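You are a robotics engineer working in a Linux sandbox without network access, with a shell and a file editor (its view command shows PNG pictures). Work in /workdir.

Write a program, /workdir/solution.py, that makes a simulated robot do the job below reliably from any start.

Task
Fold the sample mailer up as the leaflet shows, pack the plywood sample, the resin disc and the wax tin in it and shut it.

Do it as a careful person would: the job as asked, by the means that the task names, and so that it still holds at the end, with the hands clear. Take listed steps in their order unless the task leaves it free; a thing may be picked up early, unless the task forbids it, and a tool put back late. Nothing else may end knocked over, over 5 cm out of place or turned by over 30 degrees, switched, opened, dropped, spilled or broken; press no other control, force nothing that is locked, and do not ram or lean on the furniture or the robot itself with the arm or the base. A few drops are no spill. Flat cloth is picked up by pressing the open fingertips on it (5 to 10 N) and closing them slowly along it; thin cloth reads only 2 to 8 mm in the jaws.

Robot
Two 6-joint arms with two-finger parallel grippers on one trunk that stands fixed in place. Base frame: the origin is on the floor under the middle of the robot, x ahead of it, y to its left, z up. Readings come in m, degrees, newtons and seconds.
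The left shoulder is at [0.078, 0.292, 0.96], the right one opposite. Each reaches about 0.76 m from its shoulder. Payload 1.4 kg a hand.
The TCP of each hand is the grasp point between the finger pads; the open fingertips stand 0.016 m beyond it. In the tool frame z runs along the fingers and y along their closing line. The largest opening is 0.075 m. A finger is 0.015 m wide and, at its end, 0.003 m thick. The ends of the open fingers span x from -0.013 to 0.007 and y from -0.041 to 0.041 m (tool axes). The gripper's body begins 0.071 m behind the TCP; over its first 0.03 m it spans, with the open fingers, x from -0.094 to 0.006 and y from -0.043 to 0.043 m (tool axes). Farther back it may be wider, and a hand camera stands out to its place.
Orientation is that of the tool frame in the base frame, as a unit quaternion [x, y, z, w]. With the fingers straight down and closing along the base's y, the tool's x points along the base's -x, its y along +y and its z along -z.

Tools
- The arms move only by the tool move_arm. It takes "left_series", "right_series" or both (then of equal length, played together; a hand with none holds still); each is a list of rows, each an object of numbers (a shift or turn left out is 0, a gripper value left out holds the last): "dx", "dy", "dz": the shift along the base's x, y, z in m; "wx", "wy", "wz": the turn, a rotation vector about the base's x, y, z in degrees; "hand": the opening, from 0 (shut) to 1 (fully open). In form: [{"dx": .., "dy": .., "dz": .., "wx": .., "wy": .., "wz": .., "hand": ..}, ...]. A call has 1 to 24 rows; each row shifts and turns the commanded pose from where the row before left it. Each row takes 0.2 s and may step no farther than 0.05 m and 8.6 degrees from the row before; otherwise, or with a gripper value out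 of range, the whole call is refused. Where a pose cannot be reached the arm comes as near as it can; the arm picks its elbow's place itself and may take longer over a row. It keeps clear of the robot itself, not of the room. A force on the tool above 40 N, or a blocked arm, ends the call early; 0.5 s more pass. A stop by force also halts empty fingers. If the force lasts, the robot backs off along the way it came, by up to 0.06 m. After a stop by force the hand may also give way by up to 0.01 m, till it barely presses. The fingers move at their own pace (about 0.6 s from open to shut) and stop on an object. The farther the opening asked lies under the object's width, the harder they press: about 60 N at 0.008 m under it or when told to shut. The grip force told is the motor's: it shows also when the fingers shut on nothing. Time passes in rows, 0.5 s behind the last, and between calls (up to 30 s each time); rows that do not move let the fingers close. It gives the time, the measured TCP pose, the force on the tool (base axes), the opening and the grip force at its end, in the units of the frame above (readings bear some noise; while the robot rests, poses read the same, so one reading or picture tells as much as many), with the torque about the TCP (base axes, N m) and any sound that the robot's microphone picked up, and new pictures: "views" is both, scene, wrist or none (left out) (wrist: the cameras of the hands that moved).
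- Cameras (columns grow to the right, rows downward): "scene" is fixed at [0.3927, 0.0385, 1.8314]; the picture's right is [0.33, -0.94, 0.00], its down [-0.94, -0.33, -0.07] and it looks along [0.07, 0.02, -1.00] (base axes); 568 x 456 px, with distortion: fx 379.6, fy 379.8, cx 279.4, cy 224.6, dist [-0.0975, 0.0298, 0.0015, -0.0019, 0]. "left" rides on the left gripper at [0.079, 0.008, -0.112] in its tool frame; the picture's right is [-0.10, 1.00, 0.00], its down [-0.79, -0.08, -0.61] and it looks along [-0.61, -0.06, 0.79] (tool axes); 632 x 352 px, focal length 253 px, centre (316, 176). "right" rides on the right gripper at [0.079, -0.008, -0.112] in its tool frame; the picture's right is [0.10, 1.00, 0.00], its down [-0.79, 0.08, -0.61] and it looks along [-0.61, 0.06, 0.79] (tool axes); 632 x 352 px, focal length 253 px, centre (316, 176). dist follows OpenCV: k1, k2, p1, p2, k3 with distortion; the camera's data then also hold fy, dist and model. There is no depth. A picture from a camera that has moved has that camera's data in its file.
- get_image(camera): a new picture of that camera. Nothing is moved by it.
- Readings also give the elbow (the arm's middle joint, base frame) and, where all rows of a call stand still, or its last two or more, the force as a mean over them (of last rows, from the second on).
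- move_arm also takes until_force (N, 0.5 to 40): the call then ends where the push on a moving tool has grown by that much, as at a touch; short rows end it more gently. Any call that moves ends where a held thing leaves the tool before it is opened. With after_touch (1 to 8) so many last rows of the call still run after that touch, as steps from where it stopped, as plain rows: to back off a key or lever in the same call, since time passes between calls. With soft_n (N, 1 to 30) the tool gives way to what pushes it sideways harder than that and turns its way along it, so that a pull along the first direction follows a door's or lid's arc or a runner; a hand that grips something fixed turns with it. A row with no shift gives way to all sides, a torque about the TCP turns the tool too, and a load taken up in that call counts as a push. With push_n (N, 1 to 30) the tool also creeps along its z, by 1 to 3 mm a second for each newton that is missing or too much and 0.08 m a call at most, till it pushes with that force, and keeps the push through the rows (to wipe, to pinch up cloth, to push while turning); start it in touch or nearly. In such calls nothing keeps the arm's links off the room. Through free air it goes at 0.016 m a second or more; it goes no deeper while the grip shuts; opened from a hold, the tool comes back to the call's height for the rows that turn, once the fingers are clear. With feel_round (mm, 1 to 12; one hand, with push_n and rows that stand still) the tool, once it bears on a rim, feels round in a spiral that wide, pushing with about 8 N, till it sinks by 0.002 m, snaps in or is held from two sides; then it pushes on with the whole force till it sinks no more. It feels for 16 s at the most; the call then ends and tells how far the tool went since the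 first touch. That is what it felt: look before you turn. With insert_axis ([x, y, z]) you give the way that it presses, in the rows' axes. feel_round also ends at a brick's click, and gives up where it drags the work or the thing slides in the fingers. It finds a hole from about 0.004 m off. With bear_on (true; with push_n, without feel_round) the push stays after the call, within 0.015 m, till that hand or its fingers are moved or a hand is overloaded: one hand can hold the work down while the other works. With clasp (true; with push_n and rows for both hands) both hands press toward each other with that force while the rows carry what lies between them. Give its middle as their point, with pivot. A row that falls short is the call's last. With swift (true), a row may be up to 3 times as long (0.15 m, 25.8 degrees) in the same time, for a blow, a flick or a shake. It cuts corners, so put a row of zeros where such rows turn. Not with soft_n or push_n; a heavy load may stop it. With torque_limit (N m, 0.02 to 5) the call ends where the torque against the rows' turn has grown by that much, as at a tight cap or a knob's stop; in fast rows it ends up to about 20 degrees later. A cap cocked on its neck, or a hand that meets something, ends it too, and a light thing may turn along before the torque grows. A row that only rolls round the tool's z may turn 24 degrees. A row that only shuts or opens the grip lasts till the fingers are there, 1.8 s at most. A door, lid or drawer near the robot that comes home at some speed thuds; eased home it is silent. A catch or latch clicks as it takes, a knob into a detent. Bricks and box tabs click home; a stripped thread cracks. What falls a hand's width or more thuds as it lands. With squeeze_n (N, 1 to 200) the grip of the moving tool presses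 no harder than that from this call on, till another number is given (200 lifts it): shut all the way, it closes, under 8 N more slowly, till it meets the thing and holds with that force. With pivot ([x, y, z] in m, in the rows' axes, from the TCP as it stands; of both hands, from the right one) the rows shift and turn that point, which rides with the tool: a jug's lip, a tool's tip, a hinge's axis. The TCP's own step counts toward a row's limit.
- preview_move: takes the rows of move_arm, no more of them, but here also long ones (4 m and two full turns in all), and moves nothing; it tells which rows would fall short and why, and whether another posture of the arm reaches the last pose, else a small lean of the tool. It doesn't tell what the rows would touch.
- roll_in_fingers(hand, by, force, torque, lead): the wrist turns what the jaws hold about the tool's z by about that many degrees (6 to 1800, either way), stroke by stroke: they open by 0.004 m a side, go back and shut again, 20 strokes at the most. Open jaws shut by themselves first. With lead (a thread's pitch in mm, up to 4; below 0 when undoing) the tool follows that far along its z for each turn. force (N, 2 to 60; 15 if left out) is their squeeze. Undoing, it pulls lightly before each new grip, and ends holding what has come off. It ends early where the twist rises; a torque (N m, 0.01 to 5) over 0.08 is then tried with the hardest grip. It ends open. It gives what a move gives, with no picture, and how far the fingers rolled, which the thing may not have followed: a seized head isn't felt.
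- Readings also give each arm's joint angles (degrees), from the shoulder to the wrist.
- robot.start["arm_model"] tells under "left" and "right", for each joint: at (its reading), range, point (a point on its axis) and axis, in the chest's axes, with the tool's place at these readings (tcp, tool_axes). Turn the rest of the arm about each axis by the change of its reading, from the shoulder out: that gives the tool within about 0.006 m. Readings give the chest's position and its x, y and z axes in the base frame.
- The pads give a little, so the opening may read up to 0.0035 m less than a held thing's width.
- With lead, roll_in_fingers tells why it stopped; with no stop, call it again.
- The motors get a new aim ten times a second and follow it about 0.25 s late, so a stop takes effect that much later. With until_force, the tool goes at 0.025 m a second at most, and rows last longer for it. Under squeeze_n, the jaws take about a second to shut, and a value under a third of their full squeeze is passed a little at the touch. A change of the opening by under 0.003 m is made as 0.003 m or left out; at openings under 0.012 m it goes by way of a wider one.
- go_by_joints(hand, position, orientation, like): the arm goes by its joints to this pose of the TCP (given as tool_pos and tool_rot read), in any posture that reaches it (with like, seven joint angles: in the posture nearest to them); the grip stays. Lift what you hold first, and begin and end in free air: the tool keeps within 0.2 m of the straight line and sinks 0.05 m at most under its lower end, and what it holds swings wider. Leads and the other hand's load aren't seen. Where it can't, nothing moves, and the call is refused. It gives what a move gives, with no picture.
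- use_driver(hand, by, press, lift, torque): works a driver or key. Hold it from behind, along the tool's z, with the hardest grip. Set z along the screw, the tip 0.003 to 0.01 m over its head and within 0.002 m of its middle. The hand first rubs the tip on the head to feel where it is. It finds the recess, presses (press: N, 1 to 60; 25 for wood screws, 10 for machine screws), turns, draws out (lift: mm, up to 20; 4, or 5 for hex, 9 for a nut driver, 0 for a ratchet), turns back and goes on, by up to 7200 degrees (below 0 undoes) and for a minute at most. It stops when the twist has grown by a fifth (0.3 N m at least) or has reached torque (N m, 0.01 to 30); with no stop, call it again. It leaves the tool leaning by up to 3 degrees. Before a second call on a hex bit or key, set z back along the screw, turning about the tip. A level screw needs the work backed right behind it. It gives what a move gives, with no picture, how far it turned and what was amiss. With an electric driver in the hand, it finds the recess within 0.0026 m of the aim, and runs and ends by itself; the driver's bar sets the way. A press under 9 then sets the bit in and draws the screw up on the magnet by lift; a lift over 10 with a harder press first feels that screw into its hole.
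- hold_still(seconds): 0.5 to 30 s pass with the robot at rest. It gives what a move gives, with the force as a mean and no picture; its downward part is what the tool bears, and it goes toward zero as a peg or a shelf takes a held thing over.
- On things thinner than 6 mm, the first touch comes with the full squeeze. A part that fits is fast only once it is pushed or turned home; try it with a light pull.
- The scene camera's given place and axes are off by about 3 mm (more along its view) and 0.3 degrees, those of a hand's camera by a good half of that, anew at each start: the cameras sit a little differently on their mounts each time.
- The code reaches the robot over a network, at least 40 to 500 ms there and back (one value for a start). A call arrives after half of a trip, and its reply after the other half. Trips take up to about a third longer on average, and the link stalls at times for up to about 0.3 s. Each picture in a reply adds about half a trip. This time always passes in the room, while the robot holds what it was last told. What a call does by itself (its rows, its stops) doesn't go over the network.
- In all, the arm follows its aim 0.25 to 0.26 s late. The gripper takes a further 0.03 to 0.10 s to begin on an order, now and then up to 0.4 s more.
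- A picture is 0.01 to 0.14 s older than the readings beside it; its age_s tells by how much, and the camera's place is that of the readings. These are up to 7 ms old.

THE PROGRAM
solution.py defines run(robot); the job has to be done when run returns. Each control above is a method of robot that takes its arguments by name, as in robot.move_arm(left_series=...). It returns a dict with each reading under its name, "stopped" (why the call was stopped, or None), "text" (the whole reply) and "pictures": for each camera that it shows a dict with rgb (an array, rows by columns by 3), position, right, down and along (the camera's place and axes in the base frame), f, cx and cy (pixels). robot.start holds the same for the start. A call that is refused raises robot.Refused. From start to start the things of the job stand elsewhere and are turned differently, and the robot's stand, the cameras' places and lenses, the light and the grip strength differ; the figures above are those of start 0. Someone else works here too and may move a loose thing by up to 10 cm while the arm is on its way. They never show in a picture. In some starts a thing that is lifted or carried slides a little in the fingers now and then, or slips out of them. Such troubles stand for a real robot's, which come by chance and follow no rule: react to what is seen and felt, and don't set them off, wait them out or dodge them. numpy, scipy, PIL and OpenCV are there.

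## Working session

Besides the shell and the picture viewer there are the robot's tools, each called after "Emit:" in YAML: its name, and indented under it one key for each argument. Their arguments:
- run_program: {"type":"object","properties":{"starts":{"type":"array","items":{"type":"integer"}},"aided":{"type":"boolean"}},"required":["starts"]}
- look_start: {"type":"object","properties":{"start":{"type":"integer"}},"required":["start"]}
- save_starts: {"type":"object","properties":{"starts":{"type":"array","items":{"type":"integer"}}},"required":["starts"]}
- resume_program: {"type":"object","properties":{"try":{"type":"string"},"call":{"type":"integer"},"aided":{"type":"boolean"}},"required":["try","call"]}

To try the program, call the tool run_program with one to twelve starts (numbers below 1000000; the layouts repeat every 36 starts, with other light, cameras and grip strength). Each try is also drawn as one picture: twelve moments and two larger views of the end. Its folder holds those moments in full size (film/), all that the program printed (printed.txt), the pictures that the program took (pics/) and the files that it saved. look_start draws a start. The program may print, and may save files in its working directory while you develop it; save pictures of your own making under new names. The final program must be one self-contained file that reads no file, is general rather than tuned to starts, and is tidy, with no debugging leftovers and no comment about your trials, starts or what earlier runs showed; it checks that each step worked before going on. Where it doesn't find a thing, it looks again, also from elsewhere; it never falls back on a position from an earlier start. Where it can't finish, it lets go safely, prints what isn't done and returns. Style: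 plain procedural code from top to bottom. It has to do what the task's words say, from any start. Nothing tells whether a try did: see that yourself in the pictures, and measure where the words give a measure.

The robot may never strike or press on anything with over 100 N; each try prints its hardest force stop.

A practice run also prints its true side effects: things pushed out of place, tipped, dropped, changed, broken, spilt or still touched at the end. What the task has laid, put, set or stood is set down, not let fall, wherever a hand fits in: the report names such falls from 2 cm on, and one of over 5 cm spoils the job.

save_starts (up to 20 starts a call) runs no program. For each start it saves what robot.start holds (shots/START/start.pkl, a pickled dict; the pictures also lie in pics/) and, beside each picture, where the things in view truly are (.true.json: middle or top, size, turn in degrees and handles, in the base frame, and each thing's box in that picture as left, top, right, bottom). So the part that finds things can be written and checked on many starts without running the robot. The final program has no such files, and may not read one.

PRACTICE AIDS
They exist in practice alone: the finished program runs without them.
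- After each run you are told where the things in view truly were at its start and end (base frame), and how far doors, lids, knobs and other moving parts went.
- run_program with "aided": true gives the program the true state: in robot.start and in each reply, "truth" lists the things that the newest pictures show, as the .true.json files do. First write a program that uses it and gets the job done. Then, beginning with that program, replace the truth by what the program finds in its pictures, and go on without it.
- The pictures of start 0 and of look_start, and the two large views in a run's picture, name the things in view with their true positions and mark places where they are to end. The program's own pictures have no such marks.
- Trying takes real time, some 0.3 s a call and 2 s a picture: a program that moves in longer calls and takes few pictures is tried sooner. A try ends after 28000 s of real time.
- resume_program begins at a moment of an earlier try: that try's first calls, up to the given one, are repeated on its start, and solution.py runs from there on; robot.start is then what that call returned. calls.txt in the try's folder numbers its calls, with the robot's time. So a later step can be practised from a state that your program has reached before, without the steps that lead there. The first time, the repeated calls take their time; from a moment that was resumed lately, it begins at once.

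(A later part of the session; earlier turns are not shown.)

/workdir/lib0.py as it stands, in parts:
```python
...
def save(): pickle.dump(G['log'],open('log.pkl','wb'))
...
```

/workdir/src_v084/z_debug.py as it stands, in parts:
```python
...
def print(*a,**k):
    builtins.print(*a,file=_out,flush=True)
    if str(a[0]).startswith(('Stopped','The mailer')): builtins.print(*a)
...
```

View /workdir/v/a.png

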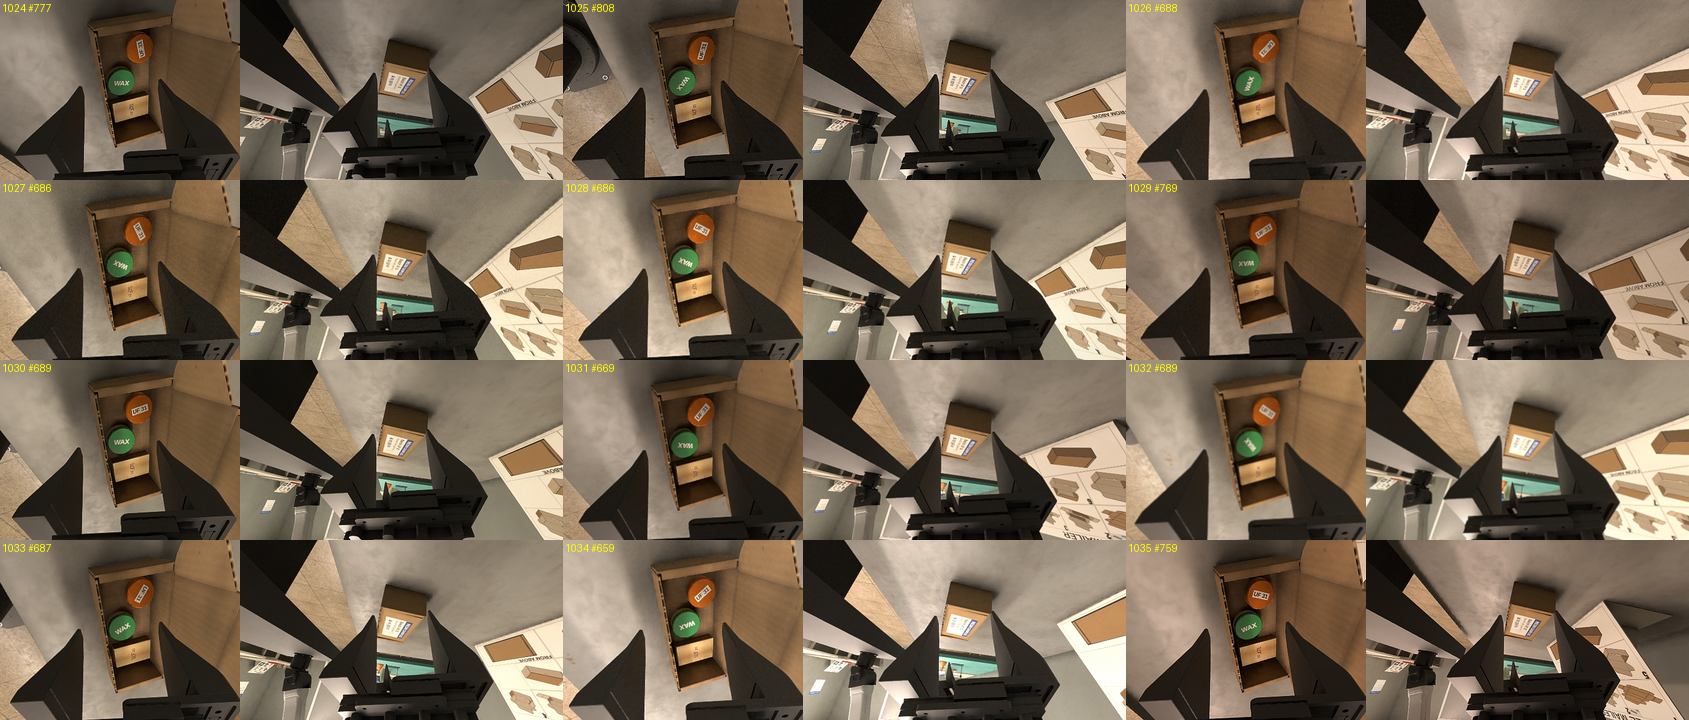

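View /workdir/runs/084_start1033/film.png

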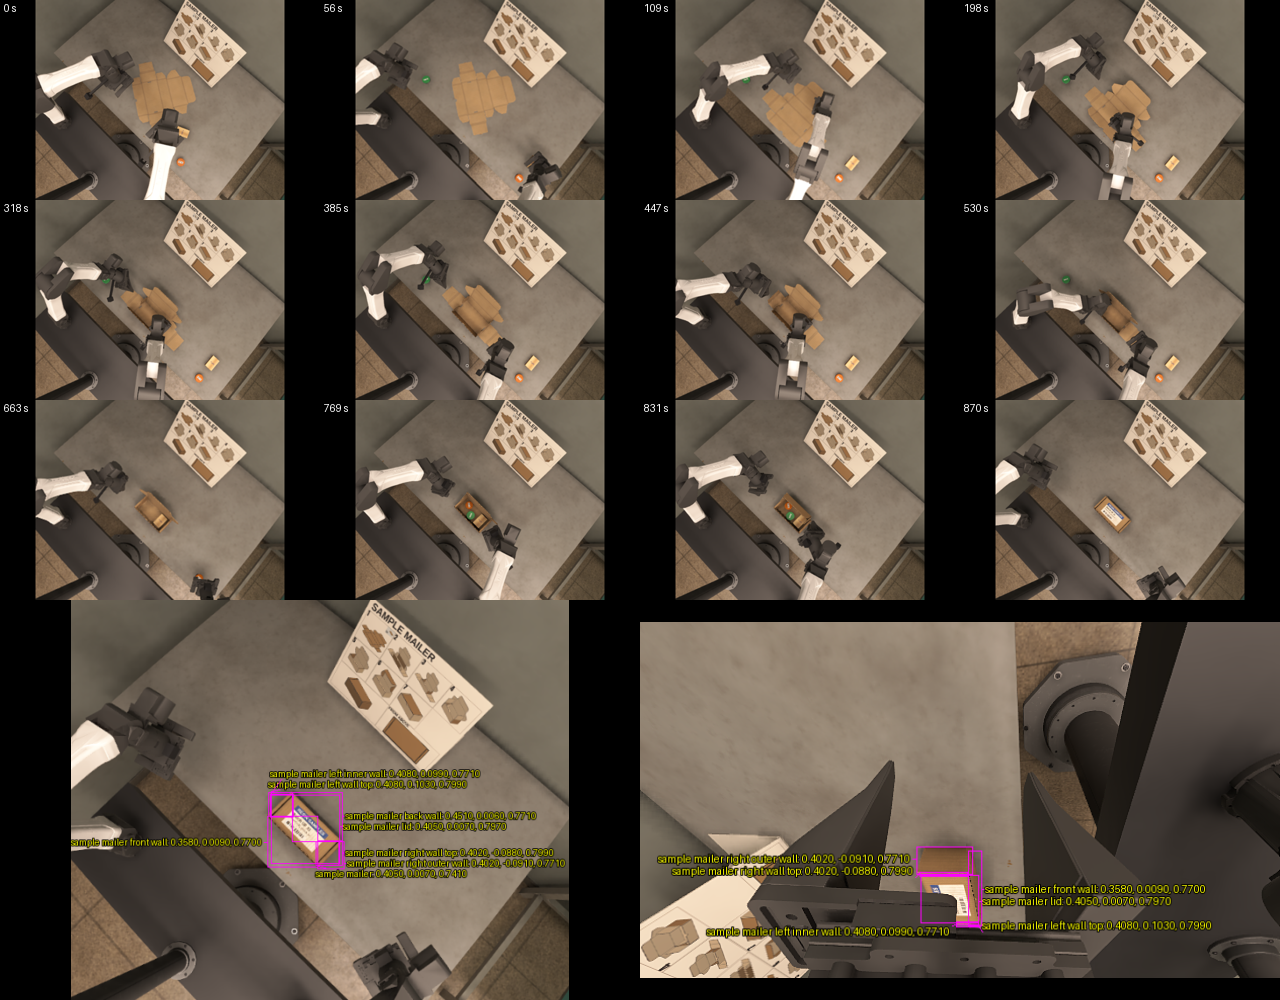

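```bash
cd /workdir && grep -n "^# -----" solution.py && awk '/^# -+ folding/,/^# -+ packing/' solution.py
```

```text
57:# ---------------------------------------------------------------- the arms
98:# ---------------------------------------------------------------- the mailer
168:# ---------------------------------------------------------------- seeing
576:# ---------------------------------------------------------------- moving
776:# ---------------------------------------------------------------- finding things on the table
940:# ---------------------------------------------------------------- arranging the table
1292:# ---------------------------------------------------------------- folding
1760:# ---------------------------------------------------------------- packing
1863:# ---------------------------------------------------------------- shutting
2013:# ---------------------------------------------------------------- the job
# ---------------------------------------------------------------- folding

def check(crease, *names, slid=3.0, least=0):
    """Looks how a crease stands after it was bent, and where the mailer has slid to."""
    may_have_slid(slid, slid / 2.5)
    shares = look("scene", *names, guesses=[{crease: angle} for angle in range(least, 111, 10)])
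    if max(shares) < 0.5:
        raise Trouble("the mailer does not look as it should")
    return folds()[crease]


def stand_by(**places):
    """Takes the hands to places beside the mailer, each given as for at(), and makes sure how the mailer lies."""
    for _ in range(5):
        before = S["x"][POSE].copy()
        move(220, **{hand: way_to(hand, at(hand, *place), 110) for hand, place in places.items()})
        may_have_slid(2, 1)
        if not agreed(look("scene", *HANDS)):
            search_mailer()
        elif not put_right() and abs(S["x"][POSE] - before).max() < 15:
            return
    raise Trouble("the mailer does not stay where the hands can work on it")


def put_right():
    """Moves a mailer that has strayed back to where both hands can work on it; says whether it did."""
    goal = np.array([max(WORK_X, S["edge"] + 60), 0, -90])
    off = S["x"][POSE] - goal
    astray = abs(off[1]) > 55 or abs(off[2]) > 11
    if folds()["front"] < 15:
        if astray or abs(S["x"][0] - blank_goal()[0]) > 20:
            slide_blank()
            return True
    elif folds()["front"] < 55:
        if abs(off[0]) > 14:
            shove_blank(-off[0])
            return True
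    elif astray or not 382 < S["x"][0] < max(430, goal[0] + 16):
        slide_box(goal)
        return True
    return False


def shove_blank(way):
    """Shoves the blank away from the chest, or towards it, by the edges of both side walls."""
    sense = np.sign(way)
    tool, ahead = held(70, 14, 60) if way > 0 else held(90, 30, -90), mailer_frame()[0] @ [0, sense, 0]
    move(**{hand: way_to(hand, at(hand, (190, -60 * sense, 7), tool), 100) for hand in HANDS})
    for hand in HANDS:
        press(hand, 8, 3)
    move(60, **{hand: [shifted(aimed(hand), ahead * (abs(way) + 14) - [0, 0, 2])] for hand in HANDS})
    move(**{hand: [shifted(aimed(hand), -28 * ahead + [0, 0, rise]) for rise in (5, 100)] for hand in HANDS})
    S["x"][0] += way
    check("front", *HANDS, slid=8, least=20)


def grip_front(hand, force=24):
    """Takes the front wall between the jaws and presses the box on the table."""
    tool, y = held(180, 14, 0), -47.5 - 42 * cos(folds()["front"])
    go(hand, at(hand, (63, y - 12, 100), tool, 36), at(hand, (56, y, 72), tool, 36), at(hand, (48, y, 38), tool, 36))
    go(hand, at(hand, (48, y, 38), tool))
    press(hand, force, 5)


def free_front(hand):
    go(hand, shifted(aimed(hand), [0, 0, true_arm(hand)[0][2] - aimed(hand)[0][2]]))
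    go(hand, (*aimed(hand)[:2], 30))
    let_go(hand, 55)


def slide_box(goal):
    """Slides the box to a pose by its front wall."""
    hand = "left" if S["x"][1] > 0 else "right"
    move(220, **{OTHER[hand]: way_to(OTHER[hand], aside(OTHER[hand]), 130),
                 hand: way_to(hand, at(hand, (165, -50, 130), held(160, 20, 0), 36), 130)})
    grip_front(hand, 5)
    tip = tip_of(hand)
    S["x"][POSE] = goal
    go(hand, at(hand, tip, held(180, 14, 0)), speed=50)
    free_front(hand)
    go(hand, at(hand, (165, -50, 130), held(160, 20, 0), 36))
    check("front", hand, slid=8, least=60)


def poke(hand, name, y, tool, pushes, lift, enough):
    """Gets a flat panel to stand off the table, by a push on its edge and a quick lift through two places."""
    def pad(x, z):
        return at(hand, (x, y, z), tool, 60, -1)

    edge = 135.5 if name == "wing" else 219.0
    go(hand, pad(edge + 8, 45))
    look(hand)
    for push in pushes:
        go(hand, pad(edge + 7, 5))
        press(hand, 10, 4)
        touch = level = tip_of(hand, -1)[2]
        for depth in (-5, 5, 13, push - 5, push):
            go(hand, pad(edge - depth, level), speed=40)
            level = max(touch - 2.5, level + np.clip((lift_force(hand) - 7) / 5, -1, 2.5))
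        go(hand, pad(lift[0][0] - push, lift[0][1] + touch), pad(lift[1][0], lift[1][1] + touch), speed=250)
        wait(2)
        go(hand, pad(edge, lift[1][1]), pad(edge + 12, 45))
        expect({hand + " " + name: 16}, 12)
        if name == "top":
            expect({hand + " outer": 2, hand + " inner": 2}, 3)
        may_have_slid(1.5, 0.7)
        look(hand)
        if free_edge(hand, "wing" if name == "wing" else "inner", edge)[2] > enough:
            return
    raise Trouble(f"the {hand} {name} does not come up")


def free_edge(hand, panel, x):
    """Where the point of a panel is now that lay at this x when flat."""
    r, shift = panel_frames(own_folds(hand))["right " + panel]
    return r @ [x, 160 if panel == "wing" else 0, 0] + shift


def lid_tool(angle):
    return held(*[np.interp(angle, [0, 40, 75, 110, 146], values) for values in
                  ([65, 62, 85, 130, 170], [52, 52, 48, 42, 35], [-25, -27, -10, 10, 20])])


def too_far(hand):
    """How far the flat wing lies beyond easy reach, or too near the leaflet; the hands then lean to the front."""
    x, y, _ = at(hand, (240, 136, 0), DOWN)[0]
    return np.clip(max(np.hypot(x - 60, y - 300 * SIDE[hand]) - 477, 1.7 * (x + 95 - leaflet_at(y, 60))), 0, 100)


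def lift_by_wing(hand, crease, angle):
    """Slides a finger under the raised wing to its root, and bends the blank up about a crease that is held down."""
    far = too_far(hand)
    tool, y = held(80 - 0.25 * far, 54, -12 - 0.25 * far), 165 - 0.13 * far

    def root(lift, x=80):
        return at(hand, turn([lift, 0, 0]) @ [x, y - crease, 0] + [0, crease, 0], tool)

    wedged = at(hand, (89, y, 5), tool)
    if go(hand, at(hand, (150, y, 60), tool), at(hand, (146, y, 5), tool)) and go(hand, wedged, speed=60):
        go(hand, root(5, 84), *map(root, np.linspace(12, angle, 7)), speed=120)
        wait(3)
        go(hand, *map(root, np.linspace(angle, 22, 6)[1:]))
    go(hand, root(18, 150))


def own_folds(hand, **changes):
    """The creases' angles with this hand's end of the box taken as the right one."""
    angles = {name.replace(hand, "right"): angle for name, angle in folds().items() if OTHER[hand] not in name}
    return {**angles, **{name if name in PANELS else "right " + name.replace("_", " "): angle
                         for name, angle in changes.items()}}


def ear_tool(name, angle):
    if name == "front ear":
        return held(45, 33, -10)
    return held(*[np.interp(angle, [0, 45, 90, 120, 155], values) for values in
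                  ([45, 45, 45, 48, 55], [43, 41, 42, 42, 42], [-15, -18, -55, -80, -92])])


def fold_ear(hand, name):
    """Sweeps an ear round till it nearly lies on its wall, so that it springs back to square."""
    def pose(angle, gap=0.0):
        return against(hand, "right " + name, (122, -64 if name == "front ear" else 66),
                       own_folds(hand, **{name: angle}), ear_tool(name, angle), gap)

    r, _ = mailer_frame()
    outward = r @ [-SIDE[hand], 0, 0]
    start = folds()[hand + " " + name]
    go(hand, shifted(pose(start, 10), 50 * outward + [0, 0, 50]), pose(start, 10))
    follow(hand, map(pose, (25, 50, 75, 100, 122, 142, 157, 160)))
    wait(3)
    go(hand, *[pose(angle, 4) for angle in (135, 110, 85, 65)])
    go(hand, shifted(pose(65, 4), 50 * outward + [0, 0, 50]))
    expect({hand + " " + name: 92}, 8)


def push_front(hand, angles, seconds):
    """Bends the front wall in through these angles."""
    tool = held(180, 38, 0)

    def pose(angle, gap=0.0):
        spot = (38, -46.5 - np.interp(angle, [28, 60, 90], [26, 38, 47]))
        return against(hand, "front", spot, own_folds(hand, front=angle), tool, gap, level=True)

    start = folds()["front"]
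    go(hand, shifted(pose(start, 12), [0, 0, 50]), pose(start, 12))
    follow(hand, map(pose, angles), mailer_frame()[0] @ [0, 12 if start < 50 else 3, 0])
    wait(seconds)
    go(hand, *[pose(angle, 4) for angle in (130, 110, 90, 70) if angle < angles[-1]])
    go(hand, at(hand, (100, -100, 90), tool))
    expect({"front": 81}, 4)


def push_back(hand, angles, seconds):
    """Bends the back wall in through these angles, by a push on the far corner of the flap."""
    def pose(angle, gap=0.0):
        bent = np.interp(angle, [start, start + 20], [0, 10 if start < 55 else 4])
        return against(hand, "flap", (64, 215), own_folds(hand, back=angle, lid=bent), lid_tool(angle), gap)

    start, outward = folds()["back"], mailer_frame()[0] @ [-SIDE[hand], 0, 0]
    go(hand, at(hand, (200, 60, 150), lid_tool(start)), shifted(pose(start, 14), 100 * outward), pose(start, 14))
    follow(hand, map(pose, angles))
    wait(seconds)
    go(hand, *[pose(angle, 4) for angle in (125, 105, 85, 65) if angle < angles[-1]])
    go(hand, shifted(pose(65, 4), 110 * outward))
    expect({"back": 79}, 4)
    expect({"lid": 3}, 1.3)


def flatten_wing(hand):
    """Pinches the wing that served as a handle flat against the lid, so that the side wall can roll past it."""
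    r, shift = panel_frames(folds())["lid"]
    tool = turn([folds()["back"] + folds()["lid"] - 90, 0, 0]) @ held(180, 55, 0)

    def jaws(x, ahead, opening):
        return at(hand, r @ [x, 152, CARD / 2 + ahead] + shift, tool, opening)

    go(hand, at(hand, (190, 20, 130), held(160, 50, 0), 56), jaws(160, 12, 56), jaws(76, 12, 56))
    go(hand, jaws(76, 0, 0))
    wait(3)
    go(hand, jaws(76, 6, 44))
    go(hand, jaws(160, 6, 44), at(hand, (190, 0, 130), held(130, 36, 0), 44))
    expect({hand + " wing": 14}, 6)


def tilted(tilt, lean=30):
    """Jaws across a side wall, the hand tilted outward, and leaning to the front to keep clear of the lid."""
    return turn([0, tilt, 0]) @ held(90, lean, -90)


def crease_side(hand):
    """Stands a side's inner wall up by a push on its edge, and bends it far back, so that it stays square."""
    def pad(x, z, tilt):
        return at(hand, (x, -20, z), tilted(tilt, 26), 70, -1)

    if free_edge(hand, "inner", 219)[2] < 14:
        poke(hand, "top", -20, tilted(6, 26), (24, 26, 28, 28, 30, 32), [(210, 30), (175, 62)], 9)
    x, _, z = free_edge(hand, "inner", 219)
    z = max(6, z - 8)
    go(hand, pad(x + 12, z, 20), pad(x - 3, z, 20))
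    go(hand, pad(194, max(z, 26), 20), pad(181, 46, 20), pad(163, 56, 22))
    go(hand, pad(147, 47, 28), pad(129, 41, 32), pad(113, 31, 35), pad(107, 20, 35))
    wait(3)
    go(hand, pad(125, 36, 35), pad(150, 48, 28), pad(180, 45, 10), pad(195, 100, 10))
    expect({hand + " top": 88, hand + " inner": 5, hand + " outer": 2}, 6)


def raise_side(hand):
    """Lifts the outer wall by the standing inner wall, so that it stays off the table."""
    def grip(outer, opening=0.0):
        tilt = -0.1 * outer
        tip = 98.2 + 58 * cos(outer) + 36 * sin(tilt), -14, 1.3 + 58 * sin(outer) + 36 * cos(tilt)
        return at(hand, tip, tilted(tilt), opening)

    go(hand, shifted(grip(0, 44), [0, 0, 60]), grip(0, 44))
    go(hand, grip(0), squeeze_n=30)
    go(hand, *map(grip, (15, 30, 45, 60, 76)))
    wait(2)
    go(hand, *map(grip, (60, 45)))
    go(hand, grip(45, 50), squeeze_n=200)
    go(hand, at(hand, (135, -15, 125), tilted(0), 46), at(hand, (190, -15, 120), tilted(25), 46))
    expect({hand + " outer": 42, hand + " top": 66, hand + " inner": 0}, 8)


def across(hand, x, z, opening=0.0):
    return at(hand, (x, 0, z), tilted(0, 32), opening)


def roll_side(hand):
    """Takes the side's top between the jaws, rolls it over the ears and squeezes it; False where it is blocked."""
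    def jaws(x, z, tilt, opening):
        return at(hand, (x, np.interp(z, [10, 38], [0, -8]) if tilt < 10 else -8 - tilt / 6, z),
                  tilted(tilt, 32 - tilt / 7), opening, -1)

    go(hand, jaws(215, 50, 52, 54), jaws(176, 18, 52, 54), jaws(150, 15, 52, 54))
    if not follow(hand, [jaws(*values) for values in (
            (134, 28, 52, 54), (115, 43, 52, 54), (100, 48, 50, 54), (99, 48, 38, 54), (100, 44, 20, 52),
            (102, 38, 2, 48), (103, 24, 0, 44), (103, 12, 0, 40))]):
        go(hand, across(hand, 100, 95, 54))
        return False
    go(hand, across(hand, 89, 12, 30))
    go(hand, across(hand, 89, 12), squeeze_n=200)
    go(hand, across(hand, 94, 12))
    return True


def drag_inner(hand, wall):
    """Draws the inner wall down with the jaws closed lightly across the side; a hard grip would clamp it."""
    for _ in range(6):
        go(hand, across(hand, wall, 30, 20))
        go(hand, across(hand, wall, 30), squeeze_n=17)
        if S["reply"][hand + "_grip_force"] < 25:
            break
    for z in (24, 18, 12, 7):
        if not go(hand, across(hand, wall, z), speed=35) or lift_force(hand) > 27:
            break
    go(hand, (*aimed(hand)[:2], 20), squeeze_n=200)


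def seat_tab(hand):
    """Works the squeezed inner wall down till its tab clicks into the slot, and then right home."""
    clicks, wall = S["clicks"], tip_of(hand)[0]
    go(hand, across(hand, wall, 12, 20))
    for _ in range(4):
        drag_inner(hand, wall)
        if S["clicks"] > clicks:
            drag_inner(hand, wall)
            break
    go(hand, across(hand, wall, max(20, tip_of(hand)[2]), 30))
    go(hand, at(hand, (wall, -7, 78), tilted(0), 30), at(hand, (wall, -10, 90), tilted(0), 30))


def lift_walls(holder, worker):
    """Gives the front and back creases a first bend, lifting the blank by a wing of the lid."""
    stand_by(**{holder: ((90, 90, 110), held(120, 24, -45), 60),
                worker: ((170, 130 - 0.4 * too_far(worker), 100), held(90, 22, -77), 60)})
    if folds()["back"] > 28:
        return
    far = too_far(worker)
    if folds()[worker + " wing"] < 25:
        hold(holder, (58, 128), held(120, 24 + 0.06 * far, -45 - 0.2 * far))
        poke(worker, "wing", 166 - 0.13 * far, held(90, 22 + 0.14 * far, -77), (22, 23, 25, 25, 27, 29),
             [(130, 22), (101, 36)], 19)
    for crease, y, spot, tool, angle, enough in (
            ("front", -46.5, (-10, -59), held(175, 16 + 0.08 * far, -40 - 0.2 * far), 74, 22),
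            ("back", 46.5, (45, 20), held(180, 35, -25), 87, 35)):
        if folds()[crease] > enough:
            continue
        for more in (0, 5, 9):
            go(holder, shifted(aimed(holder), [0, 0, 50]), at(holder, (50, 20, 90), tool))
            hold(holder, spot, tool, 20)
            may_have_slid(2, 1)
            look(worker)
            lift_by_wing(worker, y, angle + more)
            go(holder, shifted(aimed(holder), [0, 0, 12]), speed=15)
            move(**{holder: [shifted(aimed(holder), [0, 0, 50])],
                    worker: [at(worker, (190, 90 - 0.6 * too_far(worker), 120), held(85, 30, -12))]})
            expect({crease: enough + 7, worker + " wing": 32}, 6)
            if check(crease, holder, worker, slid=10 if crease == "front" else 4) > enough:
                break
        else:
            raise Trouble(f"the {crease} wall does not lift")


def stand_walls(holder, worker):
    """Bends the front wall and then the back wall far in, so that they spring back upright."""
    for _ in range(3):
        stand_by(**{holder: ((150, 0, 100), held(160, 30, 0)), worker: ((190, -20, 110), held(130, 33, 0))})
        hold(holder, (45, 22), held(180, 30, 0), 30)
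        go(worker, at(worker, (110, -112, 90), held(180, 36, 0)))
        may_have_slid(2, 1)
        look(worker)
        start = folds()["front"]
        push_front(worker, [start + 6, *[a for a in (48, 62, 77, 92, 107, 122, 136, 148, 150) if a > start + 10]], 8)
        let_go(holder, 70)
        if check("front", worker, holder, least=20) > 75:
            break
    else:
        raise Trouble("the front wall does not stand")
    for _ in range(3):
        stand_by(**{holder: ((150, 15, 110), held(120, 30, -5)), worker: ((200, -20, 120), held(130, 36, 0))})
        hold(holder, (150, 25), held(90, 30, -5), 28)
        start = folds()["back"]
        push_back(worker, [start + 10, *[a for a in (70, 90, 108, 124, 136, 143) if a > start + 15]], 8)
        let_go(holder, 70)
        if check("back", holder) > 74:
            break
    else:
        raise Trouble("the back wall does not stand")
    for _ in range(2):
        flatten_wing(worker)
        if check(worker + " wing", worker) < 19:
            break


def hold_bottom(holder, worker):
    """Presses the box down from inside, at the end that is not worked on."""
    tool = held(90, 31, -65)
    stand_by(**{holder: ((190, -22, 115), tool), worker: ((200, 0, 110), held(60, 35, -10))})
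    go(holder, at(holder, (55, -18, 110), tool))
    hold(holder, (48, -2), tool, 25)
    may_have_slid(1, 0.5)


def leave_bottom(holder):
    tool = held(90, 31, -65)
    go(holder, *[at(holder, place, tool) for place in ((48, -4, 30), (50, -8, 80), (55, -18, 110), (190, -22, 115))])


def fold_ears(worker):
    hold_bottom(OTHER[worker], worker)
    for name in ("back ear", "front ear"):
        for _ in range(3):
            fold_ear(worker, name)
            expect({wall: 70 if wall in name else folds()[wall] for wall in ("front", "back")}, 4)
            if check(worker + " " + name, worker, slid=1) > 72:
                break
        else:
            raise Trouble(f"the {worker} {name} does not stay in")
    go(worker, at(worker, (200, 0, 110), held(60, 35, -10)))
    leave_bottom(OTHER[worker])


def square_walls(worker):
    """Nudges the front and back walls upright again, so that the ears lie where the side walls will come."""
    go(worker, at(worker, (200, 0, 130), held(70, 38, -10)))
    push_back(worker, (78, 88, 92), 1.5)
    go(worker, at(worker, (200, 0, 130), held(120, 38, 0)), at(worker, (130, -90, 110), held(180, 38, 0)))
    push_front(worker, (82, 89, 92), 1.5)
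    go(worker, at(worker, (200, -40, 110), held(130, 20, 0)))


def check_side(hand):
    """Looks how far a side has got: the angles of its outer wall and its top."""
    names = [hand + " " + name for name in ("outer", "top", "inner")]
    go(hand, at(hand, (190, -15, 110), tilted(15), 60))
    may_have_slid(1.5, 0.7)
    look(hand, "scene", guesses=[dict(zip(names, angles)) for angles in (
        (0, 0, 0), (2, 25, 4), (2, 55, 5), (2, 88, 5), (20, 75, 3), (45, 55, 3), (46, 58, 58), (89, 72, 104))])
    return folds()[names[0]], folds()[names[1]]


def lock_side(worker):
    """Stands a side's outer wall up and rolls its inner wall in, till the tab clicks or two tries have failed."""
    def of(*names):
        return [worker + " " + name for name in names]

    hold_bottom(OTHER[worker], worker)
    clicks, rolls, nudges = S["clicks"], 0, 0
    for _ in range(11):
        outer, top = check_side(worker)
        if outer < 28 and top < 62:
            crease_side(worker)
        elif outer < 28:
            raise_side(worker)
        elif not S["locked"] and nudges <= rolls + (folds()["back"] < 77):
            square_walls(worker)
            nudges += 1
        else:
            rolls += 1
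            if roll_side(worker):
                seat_tab(worker)
            expect(dict(zip(of("outer", "top", "inner"), (89, 72, 104))), 8)
            if S["clicks"] > clicks or rolls == 2:
                break
    if S["clicks"] > clicks:
        S["locked"].append(worker)
        expect(dict.fromkeys(of("outer", "top", "inner", "front ear", "back ear"), 90), 2)
        expect({"front": 87.6 + 0.9 * len(S["locked"]), "back": 86.2 + 1.5 * len(S["locked"])}, 0.6)
        expect({"lid": 0}, 1.3)
        go(worker, at(worker, (170, -10, 110), tilted(15)))
    else:
        check_side(worker)
    leave_bottom(OTHER[worker])
    may_have_slid(4, 1.5)
    expect({hand + " wing": folds()[hand + " wing"] for hand in HANDS}, 6)
    look("scene", *HANDS)


def lock_sides():
    """Locks both sides. One that will not click is tried again after the other, which squares the walls."""
    for worker in HANDS * 3:
        if worker not in S["locked"]:
            lock_side(worker)
    if len(S["locked"]) < 2:
        raise Trouble("a side wall's tab does not click into its slot")


# ---------------------------------------------------------------- packing
```

```bash
cd /workdir && awk '/^# -+ packing/,0' solution.py
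```

```text
# ---------------------------------------------------------------- packing

PLACE_IN_BOX = {PLY: (53, 0), DISC: (-53, 19), TIN: (-7, -10)}
TRAIL = 3.0


def in_box(place):
    """A place on the table, with its yaw, in the mailer's frame."""
    r, origin = mailer_frame()
    return np.array([*(r.T @ ([*place[:2], TABLE] - origin))[:2], wrap(2 * (place[2] - S["x"][POSE][2])) / 2])


def look_in_box(hand, items):
    """Looks into the box from its end, and notes where these items lie in it, as far as they are seen there."""
    travel(hand, at(hand, (50, -38, 110), held(180, 17, -90), 75), 110)
    may_have_slid(2, 1)
    look(hand)
    view = shoot(hand)
    for item in items:
        score, place = find_in_box(item, view)
        if score > 0.45 and (abs(in_box(place)[:2]) < (80, 35)).all():
            S["packed"][item] = in_box(place)
    go(hand, at(hand, (190, -45, 110), held(130, 20, -45), 70))


def place_for(item):
    """The place in the box, near the usual one, where the item and the fingers keep clear of what lies there."""
    half = SIZE[item][0] / 2
    needed = np.vstack([footprint(item, 0), [[s * (half + 8), y] for s in (1, -1) for y in (-10, 8)]])
    others = [np.float32(footprint(other, yaw) + [x, y]) for other, (x, y, yaw) in S["packed"].items()]

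    def merit(place):
        room = [-cv2.pointPolygonTest(other, tuple(point), True) for other in others for point in needed + place]
        return min([5, *room]) - 0.04 * np.linalg.norm(place - np.array(PLACE_IN_BOX[item]))

    ys = [y for y in range(-13, 20) if SIZE[item][1] / 2 - 37 <= y <= 41 - SIZE[item][1] / 2]
    return max([PLACE_IN_BOX[item], *[(x, y) for x in range(-55, 56, 2) for y in ys[::2]]], key=merit)


def slide_in_fingers(item):
    """How far ahead of the fingertips the item sits. The disc is seen too nearly edge on for that."""
    hand = HAND_FOR[item]
    if item == DISC:
        return 0.0
    tip = true_arm(hand)[0] + true_arm(hand)[1] @ TIP
    score, place = find_item(item, shoot(hand), tip, 24, tip_height(hand) - S["grasp height"])
    ahead = (in_box(place) - in_box(tip))[1]
    return ahead if score > 0.4 and abs(ahead) > 5 else 0.0


def put_in(item):
    """Carries the item in the hand into the box and sets it down there; False if that does not work out."""
    hand, lean, low = HAND_FOR[item], PACKING_LEAN[item], S["grasp height"]
    beside, tool, _ = at(hand, (300, -18, 0), tilted(0, lean))
    carry(item, beside + tool @ TIP, tool)
    go(hand, at(hand, (185, -18, low + 29), tilted(0, lean)))
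    may_have_slid(2, 1)
    look(hand)
    ahead = slide_in_fingers(item)
    if not holds(item) or abs(ahead) > 14:
        return False
    x, y = np.array(place_for(item)) * [-SIDE[hand], 1] - [TRAIL, ahead]
    tool = tilted(-np.sign(x) * np.interp(abs(x), [30, 50], [0, 11]), lean)
    go(hand, at(hand, (160, -18, low + 79), tool), at(hand, (x, -12, low + 79), tool))
    for shift in (0, 4, -4, 7):
        go(hand, at(hand, (x + shift, y, low + 69), tool))
        if not holds(item):
            return False
        follow(hand, [at(hand, (x + shift, y, low + z), tool) for z in (49, 29, 17, 9)], speed=70)
        if tip_of(hand)[2] < low + 14:
            break
    else:
        go(hand, at(hand, (x, y, low + 69), tool), at(hand, (x, -12, low + 79), tool),
           at(hand, (185, -18, low + 79), tool))
        return False
    release(item, 6)
    (x, y, _), opening = tip_of(hand), aimed(hand)[2]
    go(hand, at(hand, (x, y, 45), tool, opening), at(hand, (x, y - 4, 90), tool, opening), speed=90)
    go(hand, at(hand, (max(x, 30), -35, 110), tilted(0, 25), opening))
    return True


def pack(item):
    hand = HAND_FOR[item]
    for _ in range(6):
        if pick(item, [PACKING_LEAN[item]]) is None:
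            park(item)
            continue
        if not put_in(item) and holds(item):
            beside, tool, _ = at(hand, (300, -18, 0), tilted(0, PACKING_LEAN[item]))
            if set_down(item, [*(beside + tool @ TIP)[:2], S["x"][POSE][2]], tool):
                continue
        go(hand, (*aimed(hand)[:2], SIZE[item][0] + 6), squeeze_n=200)
        S["carried"] = None
        look_in_box(hand, [*S["packed"], item])
        if item in S["packed"]:
            del S["items"][item]
            go(hand, aside(hand), speed=250)
            return
        search_items([item])
    raise Trouble(f"the {item} cannot be packed")


# ---------------------------------------------------------------- shutting

SHUT_HEIGHT = 63.0


def fold_wing(hand):
    """Sweeps a wing forward with one finger, till the jaws can pinch it against the lid."""
    tool = held(180, 55, 0)
    r, shift = panel_frames(folds())["lid"]
    _, lid, z = r @ [0, 151, CARD / 2] + shift

    def front_pad(x, y):
        return at(hand, (x, lid + y, z), tool, max(0, 14 - y), 1)

    go(hand, at(hand, (175, 20, 130), held(160, 50, 0)), at(hand, (160, lid + 30, z), held(165, 55, 0)),
       front_pad(124, 30))
    follow(hand, [front_pad(*place) for place in ((124, -5), (122, -20), (114, -31), (101, -37), (86, -39), (70, -36),
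                                                  (60, -28))])
    go(hand, at(hand, (58, lid - 4, z), tool, 42))
    go(hand, at(hand, (58, lid - 4, z), tool, 13))
    wait(3)
    go(hand, at(hand, (58, lid - 4, z), tool, 42))
    go(hand, front_pad(62, -54))
    go(hand, front_pad(115, -54), at(hand, (170, 5, 130), held(160, 50, 0), 68),
       at(hand, (190, -50, 115), held(130, 20, 0), 54))
    expect({hand + " wing": 94}, 8)
    expect({"lid": 1.7}, 1.3)


def on_lid(panel, y, lid, flap, x=0.0, depth=0.0):
    """Where a point of the lid or the flap is at these angles; depth counts from the outer face inward."""
    r, shift = panel_frames({"back": np.interp(lid, [-6, 0, 9], [85, 89, 91]), "lid": lid, "flap": flap})[panel]
    return r @ [x, y, depth] + shift


def bend_flap(hand):
    """Grips the flap by its corner and turns it forward, while the lid is kept from coming along."""
    def grip(lid, flap, opening=0.0, out=0.0):
        tip = on_lid("flap", 219 + 0.5 * out, lid, flap, 58 + 0.87 * out, CARD / 2)
        return at(hand, tip, turn([lid + flap - 2, 0, 0]) @ held(180, 58, 0), opening)

    lid, flap = np.clip(folds()["lid"], -3, 4), max(0, folds()["flap"])
    go(hand, at(hand, (150, 20, 190), held(165, 50, 0), 50), grip(lid, flap, 50, 50), grip(lid, flap, 50))
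    go(hand, grip(lid, flap))
    follow(hand, [grip(*angles) for angles in ((-3, 20), (-7, 42), (-11, 62), (-14, 82)) if angles[1] > flap])
    wait(3)
    go(hand, grip(-12, 64), grip(-4, 48))
    go(hand, grip(-4, 48, 24))
    go(hand, grip(-4, 48, 24, 60))
    expect({"lid": -2}, 2.5)
    expect({"flap": 45}, 6)


def over_lid(pitch):
    return turn([pitch, 0, 0]) @ held(180, 10, 0)


def on_top(hand, lid, pitch, opening):
    """The pose with the rear finger on the lid, at this angle of the lid."""
    return at(hand, on_lid("lid", 166, lid, 90, 22), over_lid(pitch), opening, -1)


def tuck_flap(hand):
    """Pinches the flap's crease, and brings the lid down with the flap led in behind the front wall.

    Where the lid is blocked, the hand goes back the way it came, and the result is False."""
    def pinch(lid, flap, pitch, slack, gap=0.0):
        spot = np.interp(lid, [62, 70], [35, 26])
        opening = min(52, spot * sin(flap) / cos(lid - pitch) + 2 + slack) if flap > 90 else 52
        return at(hand, on_lid("flap", 194.3 + spot, lid, flap, 22, -gap), over_lid(pitch), opening, 1)

    for _ in range(3):
        before, above = S["x"][POSE].copy(), shifted(pinch(folds()["lid"], folds()["flap"], 14, 0, 14), [0, 0, 22])
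        go(hand, at(hand, (120, 60, 215), held(170, 35, -45), 52), above)
        may_have_slid(2, 1)
        look("scene", *HANDS)
        if abs(S["x"][POSE] - before).max() < 10:
            break
    lid, flap = folds()["lid"], folds()["flap"]
    way = [pinch(*values) for values in (
        (lid, flap, 14, 0, 14), (lid, flap, 12, 0), (4, 62, 10, 0), (8, 82, 8, 0), (10, 100, 6, 12), (11, 114, 5, 7),
        (13, 126, 5, 0), (24, 126, 12, 0), (35, 126, 19, 0), (45, 126, 25, 0), (54, 126, 30, 0), (62, 124, 33, 0),
        (70, 118, 25, 0))]
    go(hand, way[0])
    if not follow(hand, way[1:], speed=80):
        reached = np.argmin([np.linalg.norm(pose[0] - true_arm(hand)[0]) for pose in way])
        if reached < len(way) - 2:
            go(hand, *way[reached::-1], above, speed=80)
            return False
    go(hand, on_top(hand, 78, 15, 35), speed=80)
    return True


def press_lid(hand):
    """Presses the lid down; True if it goes right home."""
    go(hand, on_top(hand, 82, 0, 50), on_top(hand, 88, 0, 50), speed=60)
    for force in (15, 26):
        press(hand, force, 4)
        height = tip_of(hand, -1)[2]
        if height < SHUT_HEIGHT:
            break
    wait(3)
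    let_go(hand, 50)
    return height < SHUT_HEIGHT


def fold_wings_and_flap():
    beside = ((165, -40, 130), held(160, 30, 0), 30)
    for holder, worker in (HANDS[::-1], HANDS):
        stand_by(left=beside, right=beside)
        grip_front(holder)
        may_have_slid(4, 1.5)
        look(worker)
        for _ in range(3):
            fold_wing(worker)
            if check(worker + " wing", worker) > 85:
                break
        else:
            raise Trouble(f"the {worker} wing does not stay in")
        free_front(holder)
    for _ in range(3):
        stand_by(left=beside, right=beside)
        grip_front("left")
        bend_flap("right")
        free_front("left")
        go("left", at("left", (190, -40, 130), held(150, 30, 0), 60))
        if check("flap", *HANDS, slid=4) > 32:
            return
    raise Trouble("the flap does not stay bent")


def shut_box():
    for _ in range(3):
        if folds()["lid"] > 62:
            travel("right", shifted(on_top("right", 82, 0, 50), [0, 0, 45]), 130)
        tucked = folds()["lid"] > 62 or tuck_flap("right")
        home = tucked and press_lid("right")
        expect({"lid": 91 if home else 73 if tucked else 8, "flap": 102 if tucked and not home else 88}, 4)
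        expect({"back": 91}, 1)
        move(200, **{hand: way_to(hand, at(hand, (190, -20, 130), held(160, 30, 0), 60), 130) for hand in HANDS})
        may_have_slid(6, 3)
        shares = look("scene", *HANDS,
                      guesses=[{"lid": lid, "flap": flap} for lid in range(0, 81, 10) for flap in (45, 75)])
        if not agreed(shares):
            raise Trouble("the mailer does not look as it should")
        if home and folds()["lid"] > 82 and min(shares) > 0.8:
            return
    raise Trouble("the lid does not stay shut")


# ---------------------------------------------------------------- the job

def begin(robot):
    start_state()
    S.update(robot=robot, reply=robot.start, items={}, packed={}, locked=[], carried=None, clicks=0, edge=170.0)
    S["sent"] = {hand: (*read_pose(hand), 75.0) for hand in HANDS}


def arrange():
    survey()
    for item in sorted(SIZE, key=lambda item: S["items"][item][0]):
        if abs(S["items"][item][1]) < 350:
            park(item)
    slide_blank()


def pack_all():
    for item in SIZE:
        if item not in S["packed"]:
            pack(item)


def withdraw():
    """Lets go of whatever the hands hold, and takes them out of the way."""
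    wait(0.5)
    item = S["carried"]
    if item and holds(item):
        hand, place = HAND_FOR[item], S["items"][item]
        heading, lean = grasp_for(item, place, (PACKING_LEAN[item], 15, 0)) or (0, 0)
        tool = held(heading, lean, heading + 180)
        travel(hand, pose_at(place, 40, tool), 90)
        set_down(item, place, tool)
    for hand in HANDS:
        go(hand, (*aimed(hand)[:2], max(30, aimed(hand)[2])), squeeze_n=200)
        travel(hand, aside(hand), 130)


STAGES = [("laying out the blank", arrange),
          ("creasing the front and back walls", lambda: lift_walls("right", "left")),
          ("standing them up", lambda: stand_walls("right", "left")),
          ("folding in the left ears", lambda: fold_ears("left")),
          ("folding in the right ears", lambda: fold_ears("right")),
          ("locking the side walls", lock_sides),
          ("packing the samples", pack_all),
          ("folding the wings and the flap", fold_wings_and_flap),
          ("shutting the lid", shut_box)]


def attempt(step):
    """Runs a step; returns what went wrong, or None."""
    try:
        step()
    except (Trouble, S["robot"].Refused, ValueError, cv2.error) as error:
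        return str(error) or "a step has failed"
    return None


def run(robot):
    begin(robot)
    for k, (_, stage) in enumerate(STAGES):
        trouble = attempt(stage)
        if trouble:
            attempt(withdraw)
            trouble = attempt(stage)
        if trouble:
            attempt(withdraw)
            print(f"Stopped because {trouble}. Not done: {'; '.join(name for name, _ in STAGES[k:])}.")
            return
    attempt(withdraw)
    print("The mailer is folded, packed and shut.")
```

```bash
cd /workdir; python3 - <<'EOF'
from PIL import Image
import glob
fs=sorted(glob.glob('runs/084_start1032/pics/0[01]*_left.png')+glob.glob('runs/084_start1032/pics/0[01]*_right.png'))
print(fs)
im=Image.open('runs/084_start1033/pics/000_scene.png'); print(im.size)
ims=[Image.open(f) for f in fs[:12]]
M=Image.new('RGB',(632*3,352*4))
for i,t in enumerate(ims): M.paste(t,(i%3*632,i//3*352))
M.resize((1422,1056)).save('v/a.png')
EOF
```

```text
['runs/084_start1032/pics/000_left.png', 'runs/084_start1032/pics/000_right.png', 'runs/084_start1032/pics/003_left.png', 'runs/084_start1032/pics/004_right.png', 'runs/084_start1032/pics/006_left.png', 'runs/084_start1032/pics/007_right.png', 'runs/084_start1032/pics/009_left.png', 'runs/084_start1032/pics/010_right.png', 'runs/084_start1032/pics/013_left.png', 'runs/084_start1032/pics/014_right.png', 'runs/084_start1032/pics/016_left.png', 'runs/084_start1032/pics/017_right.png']
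(568, 456)
```

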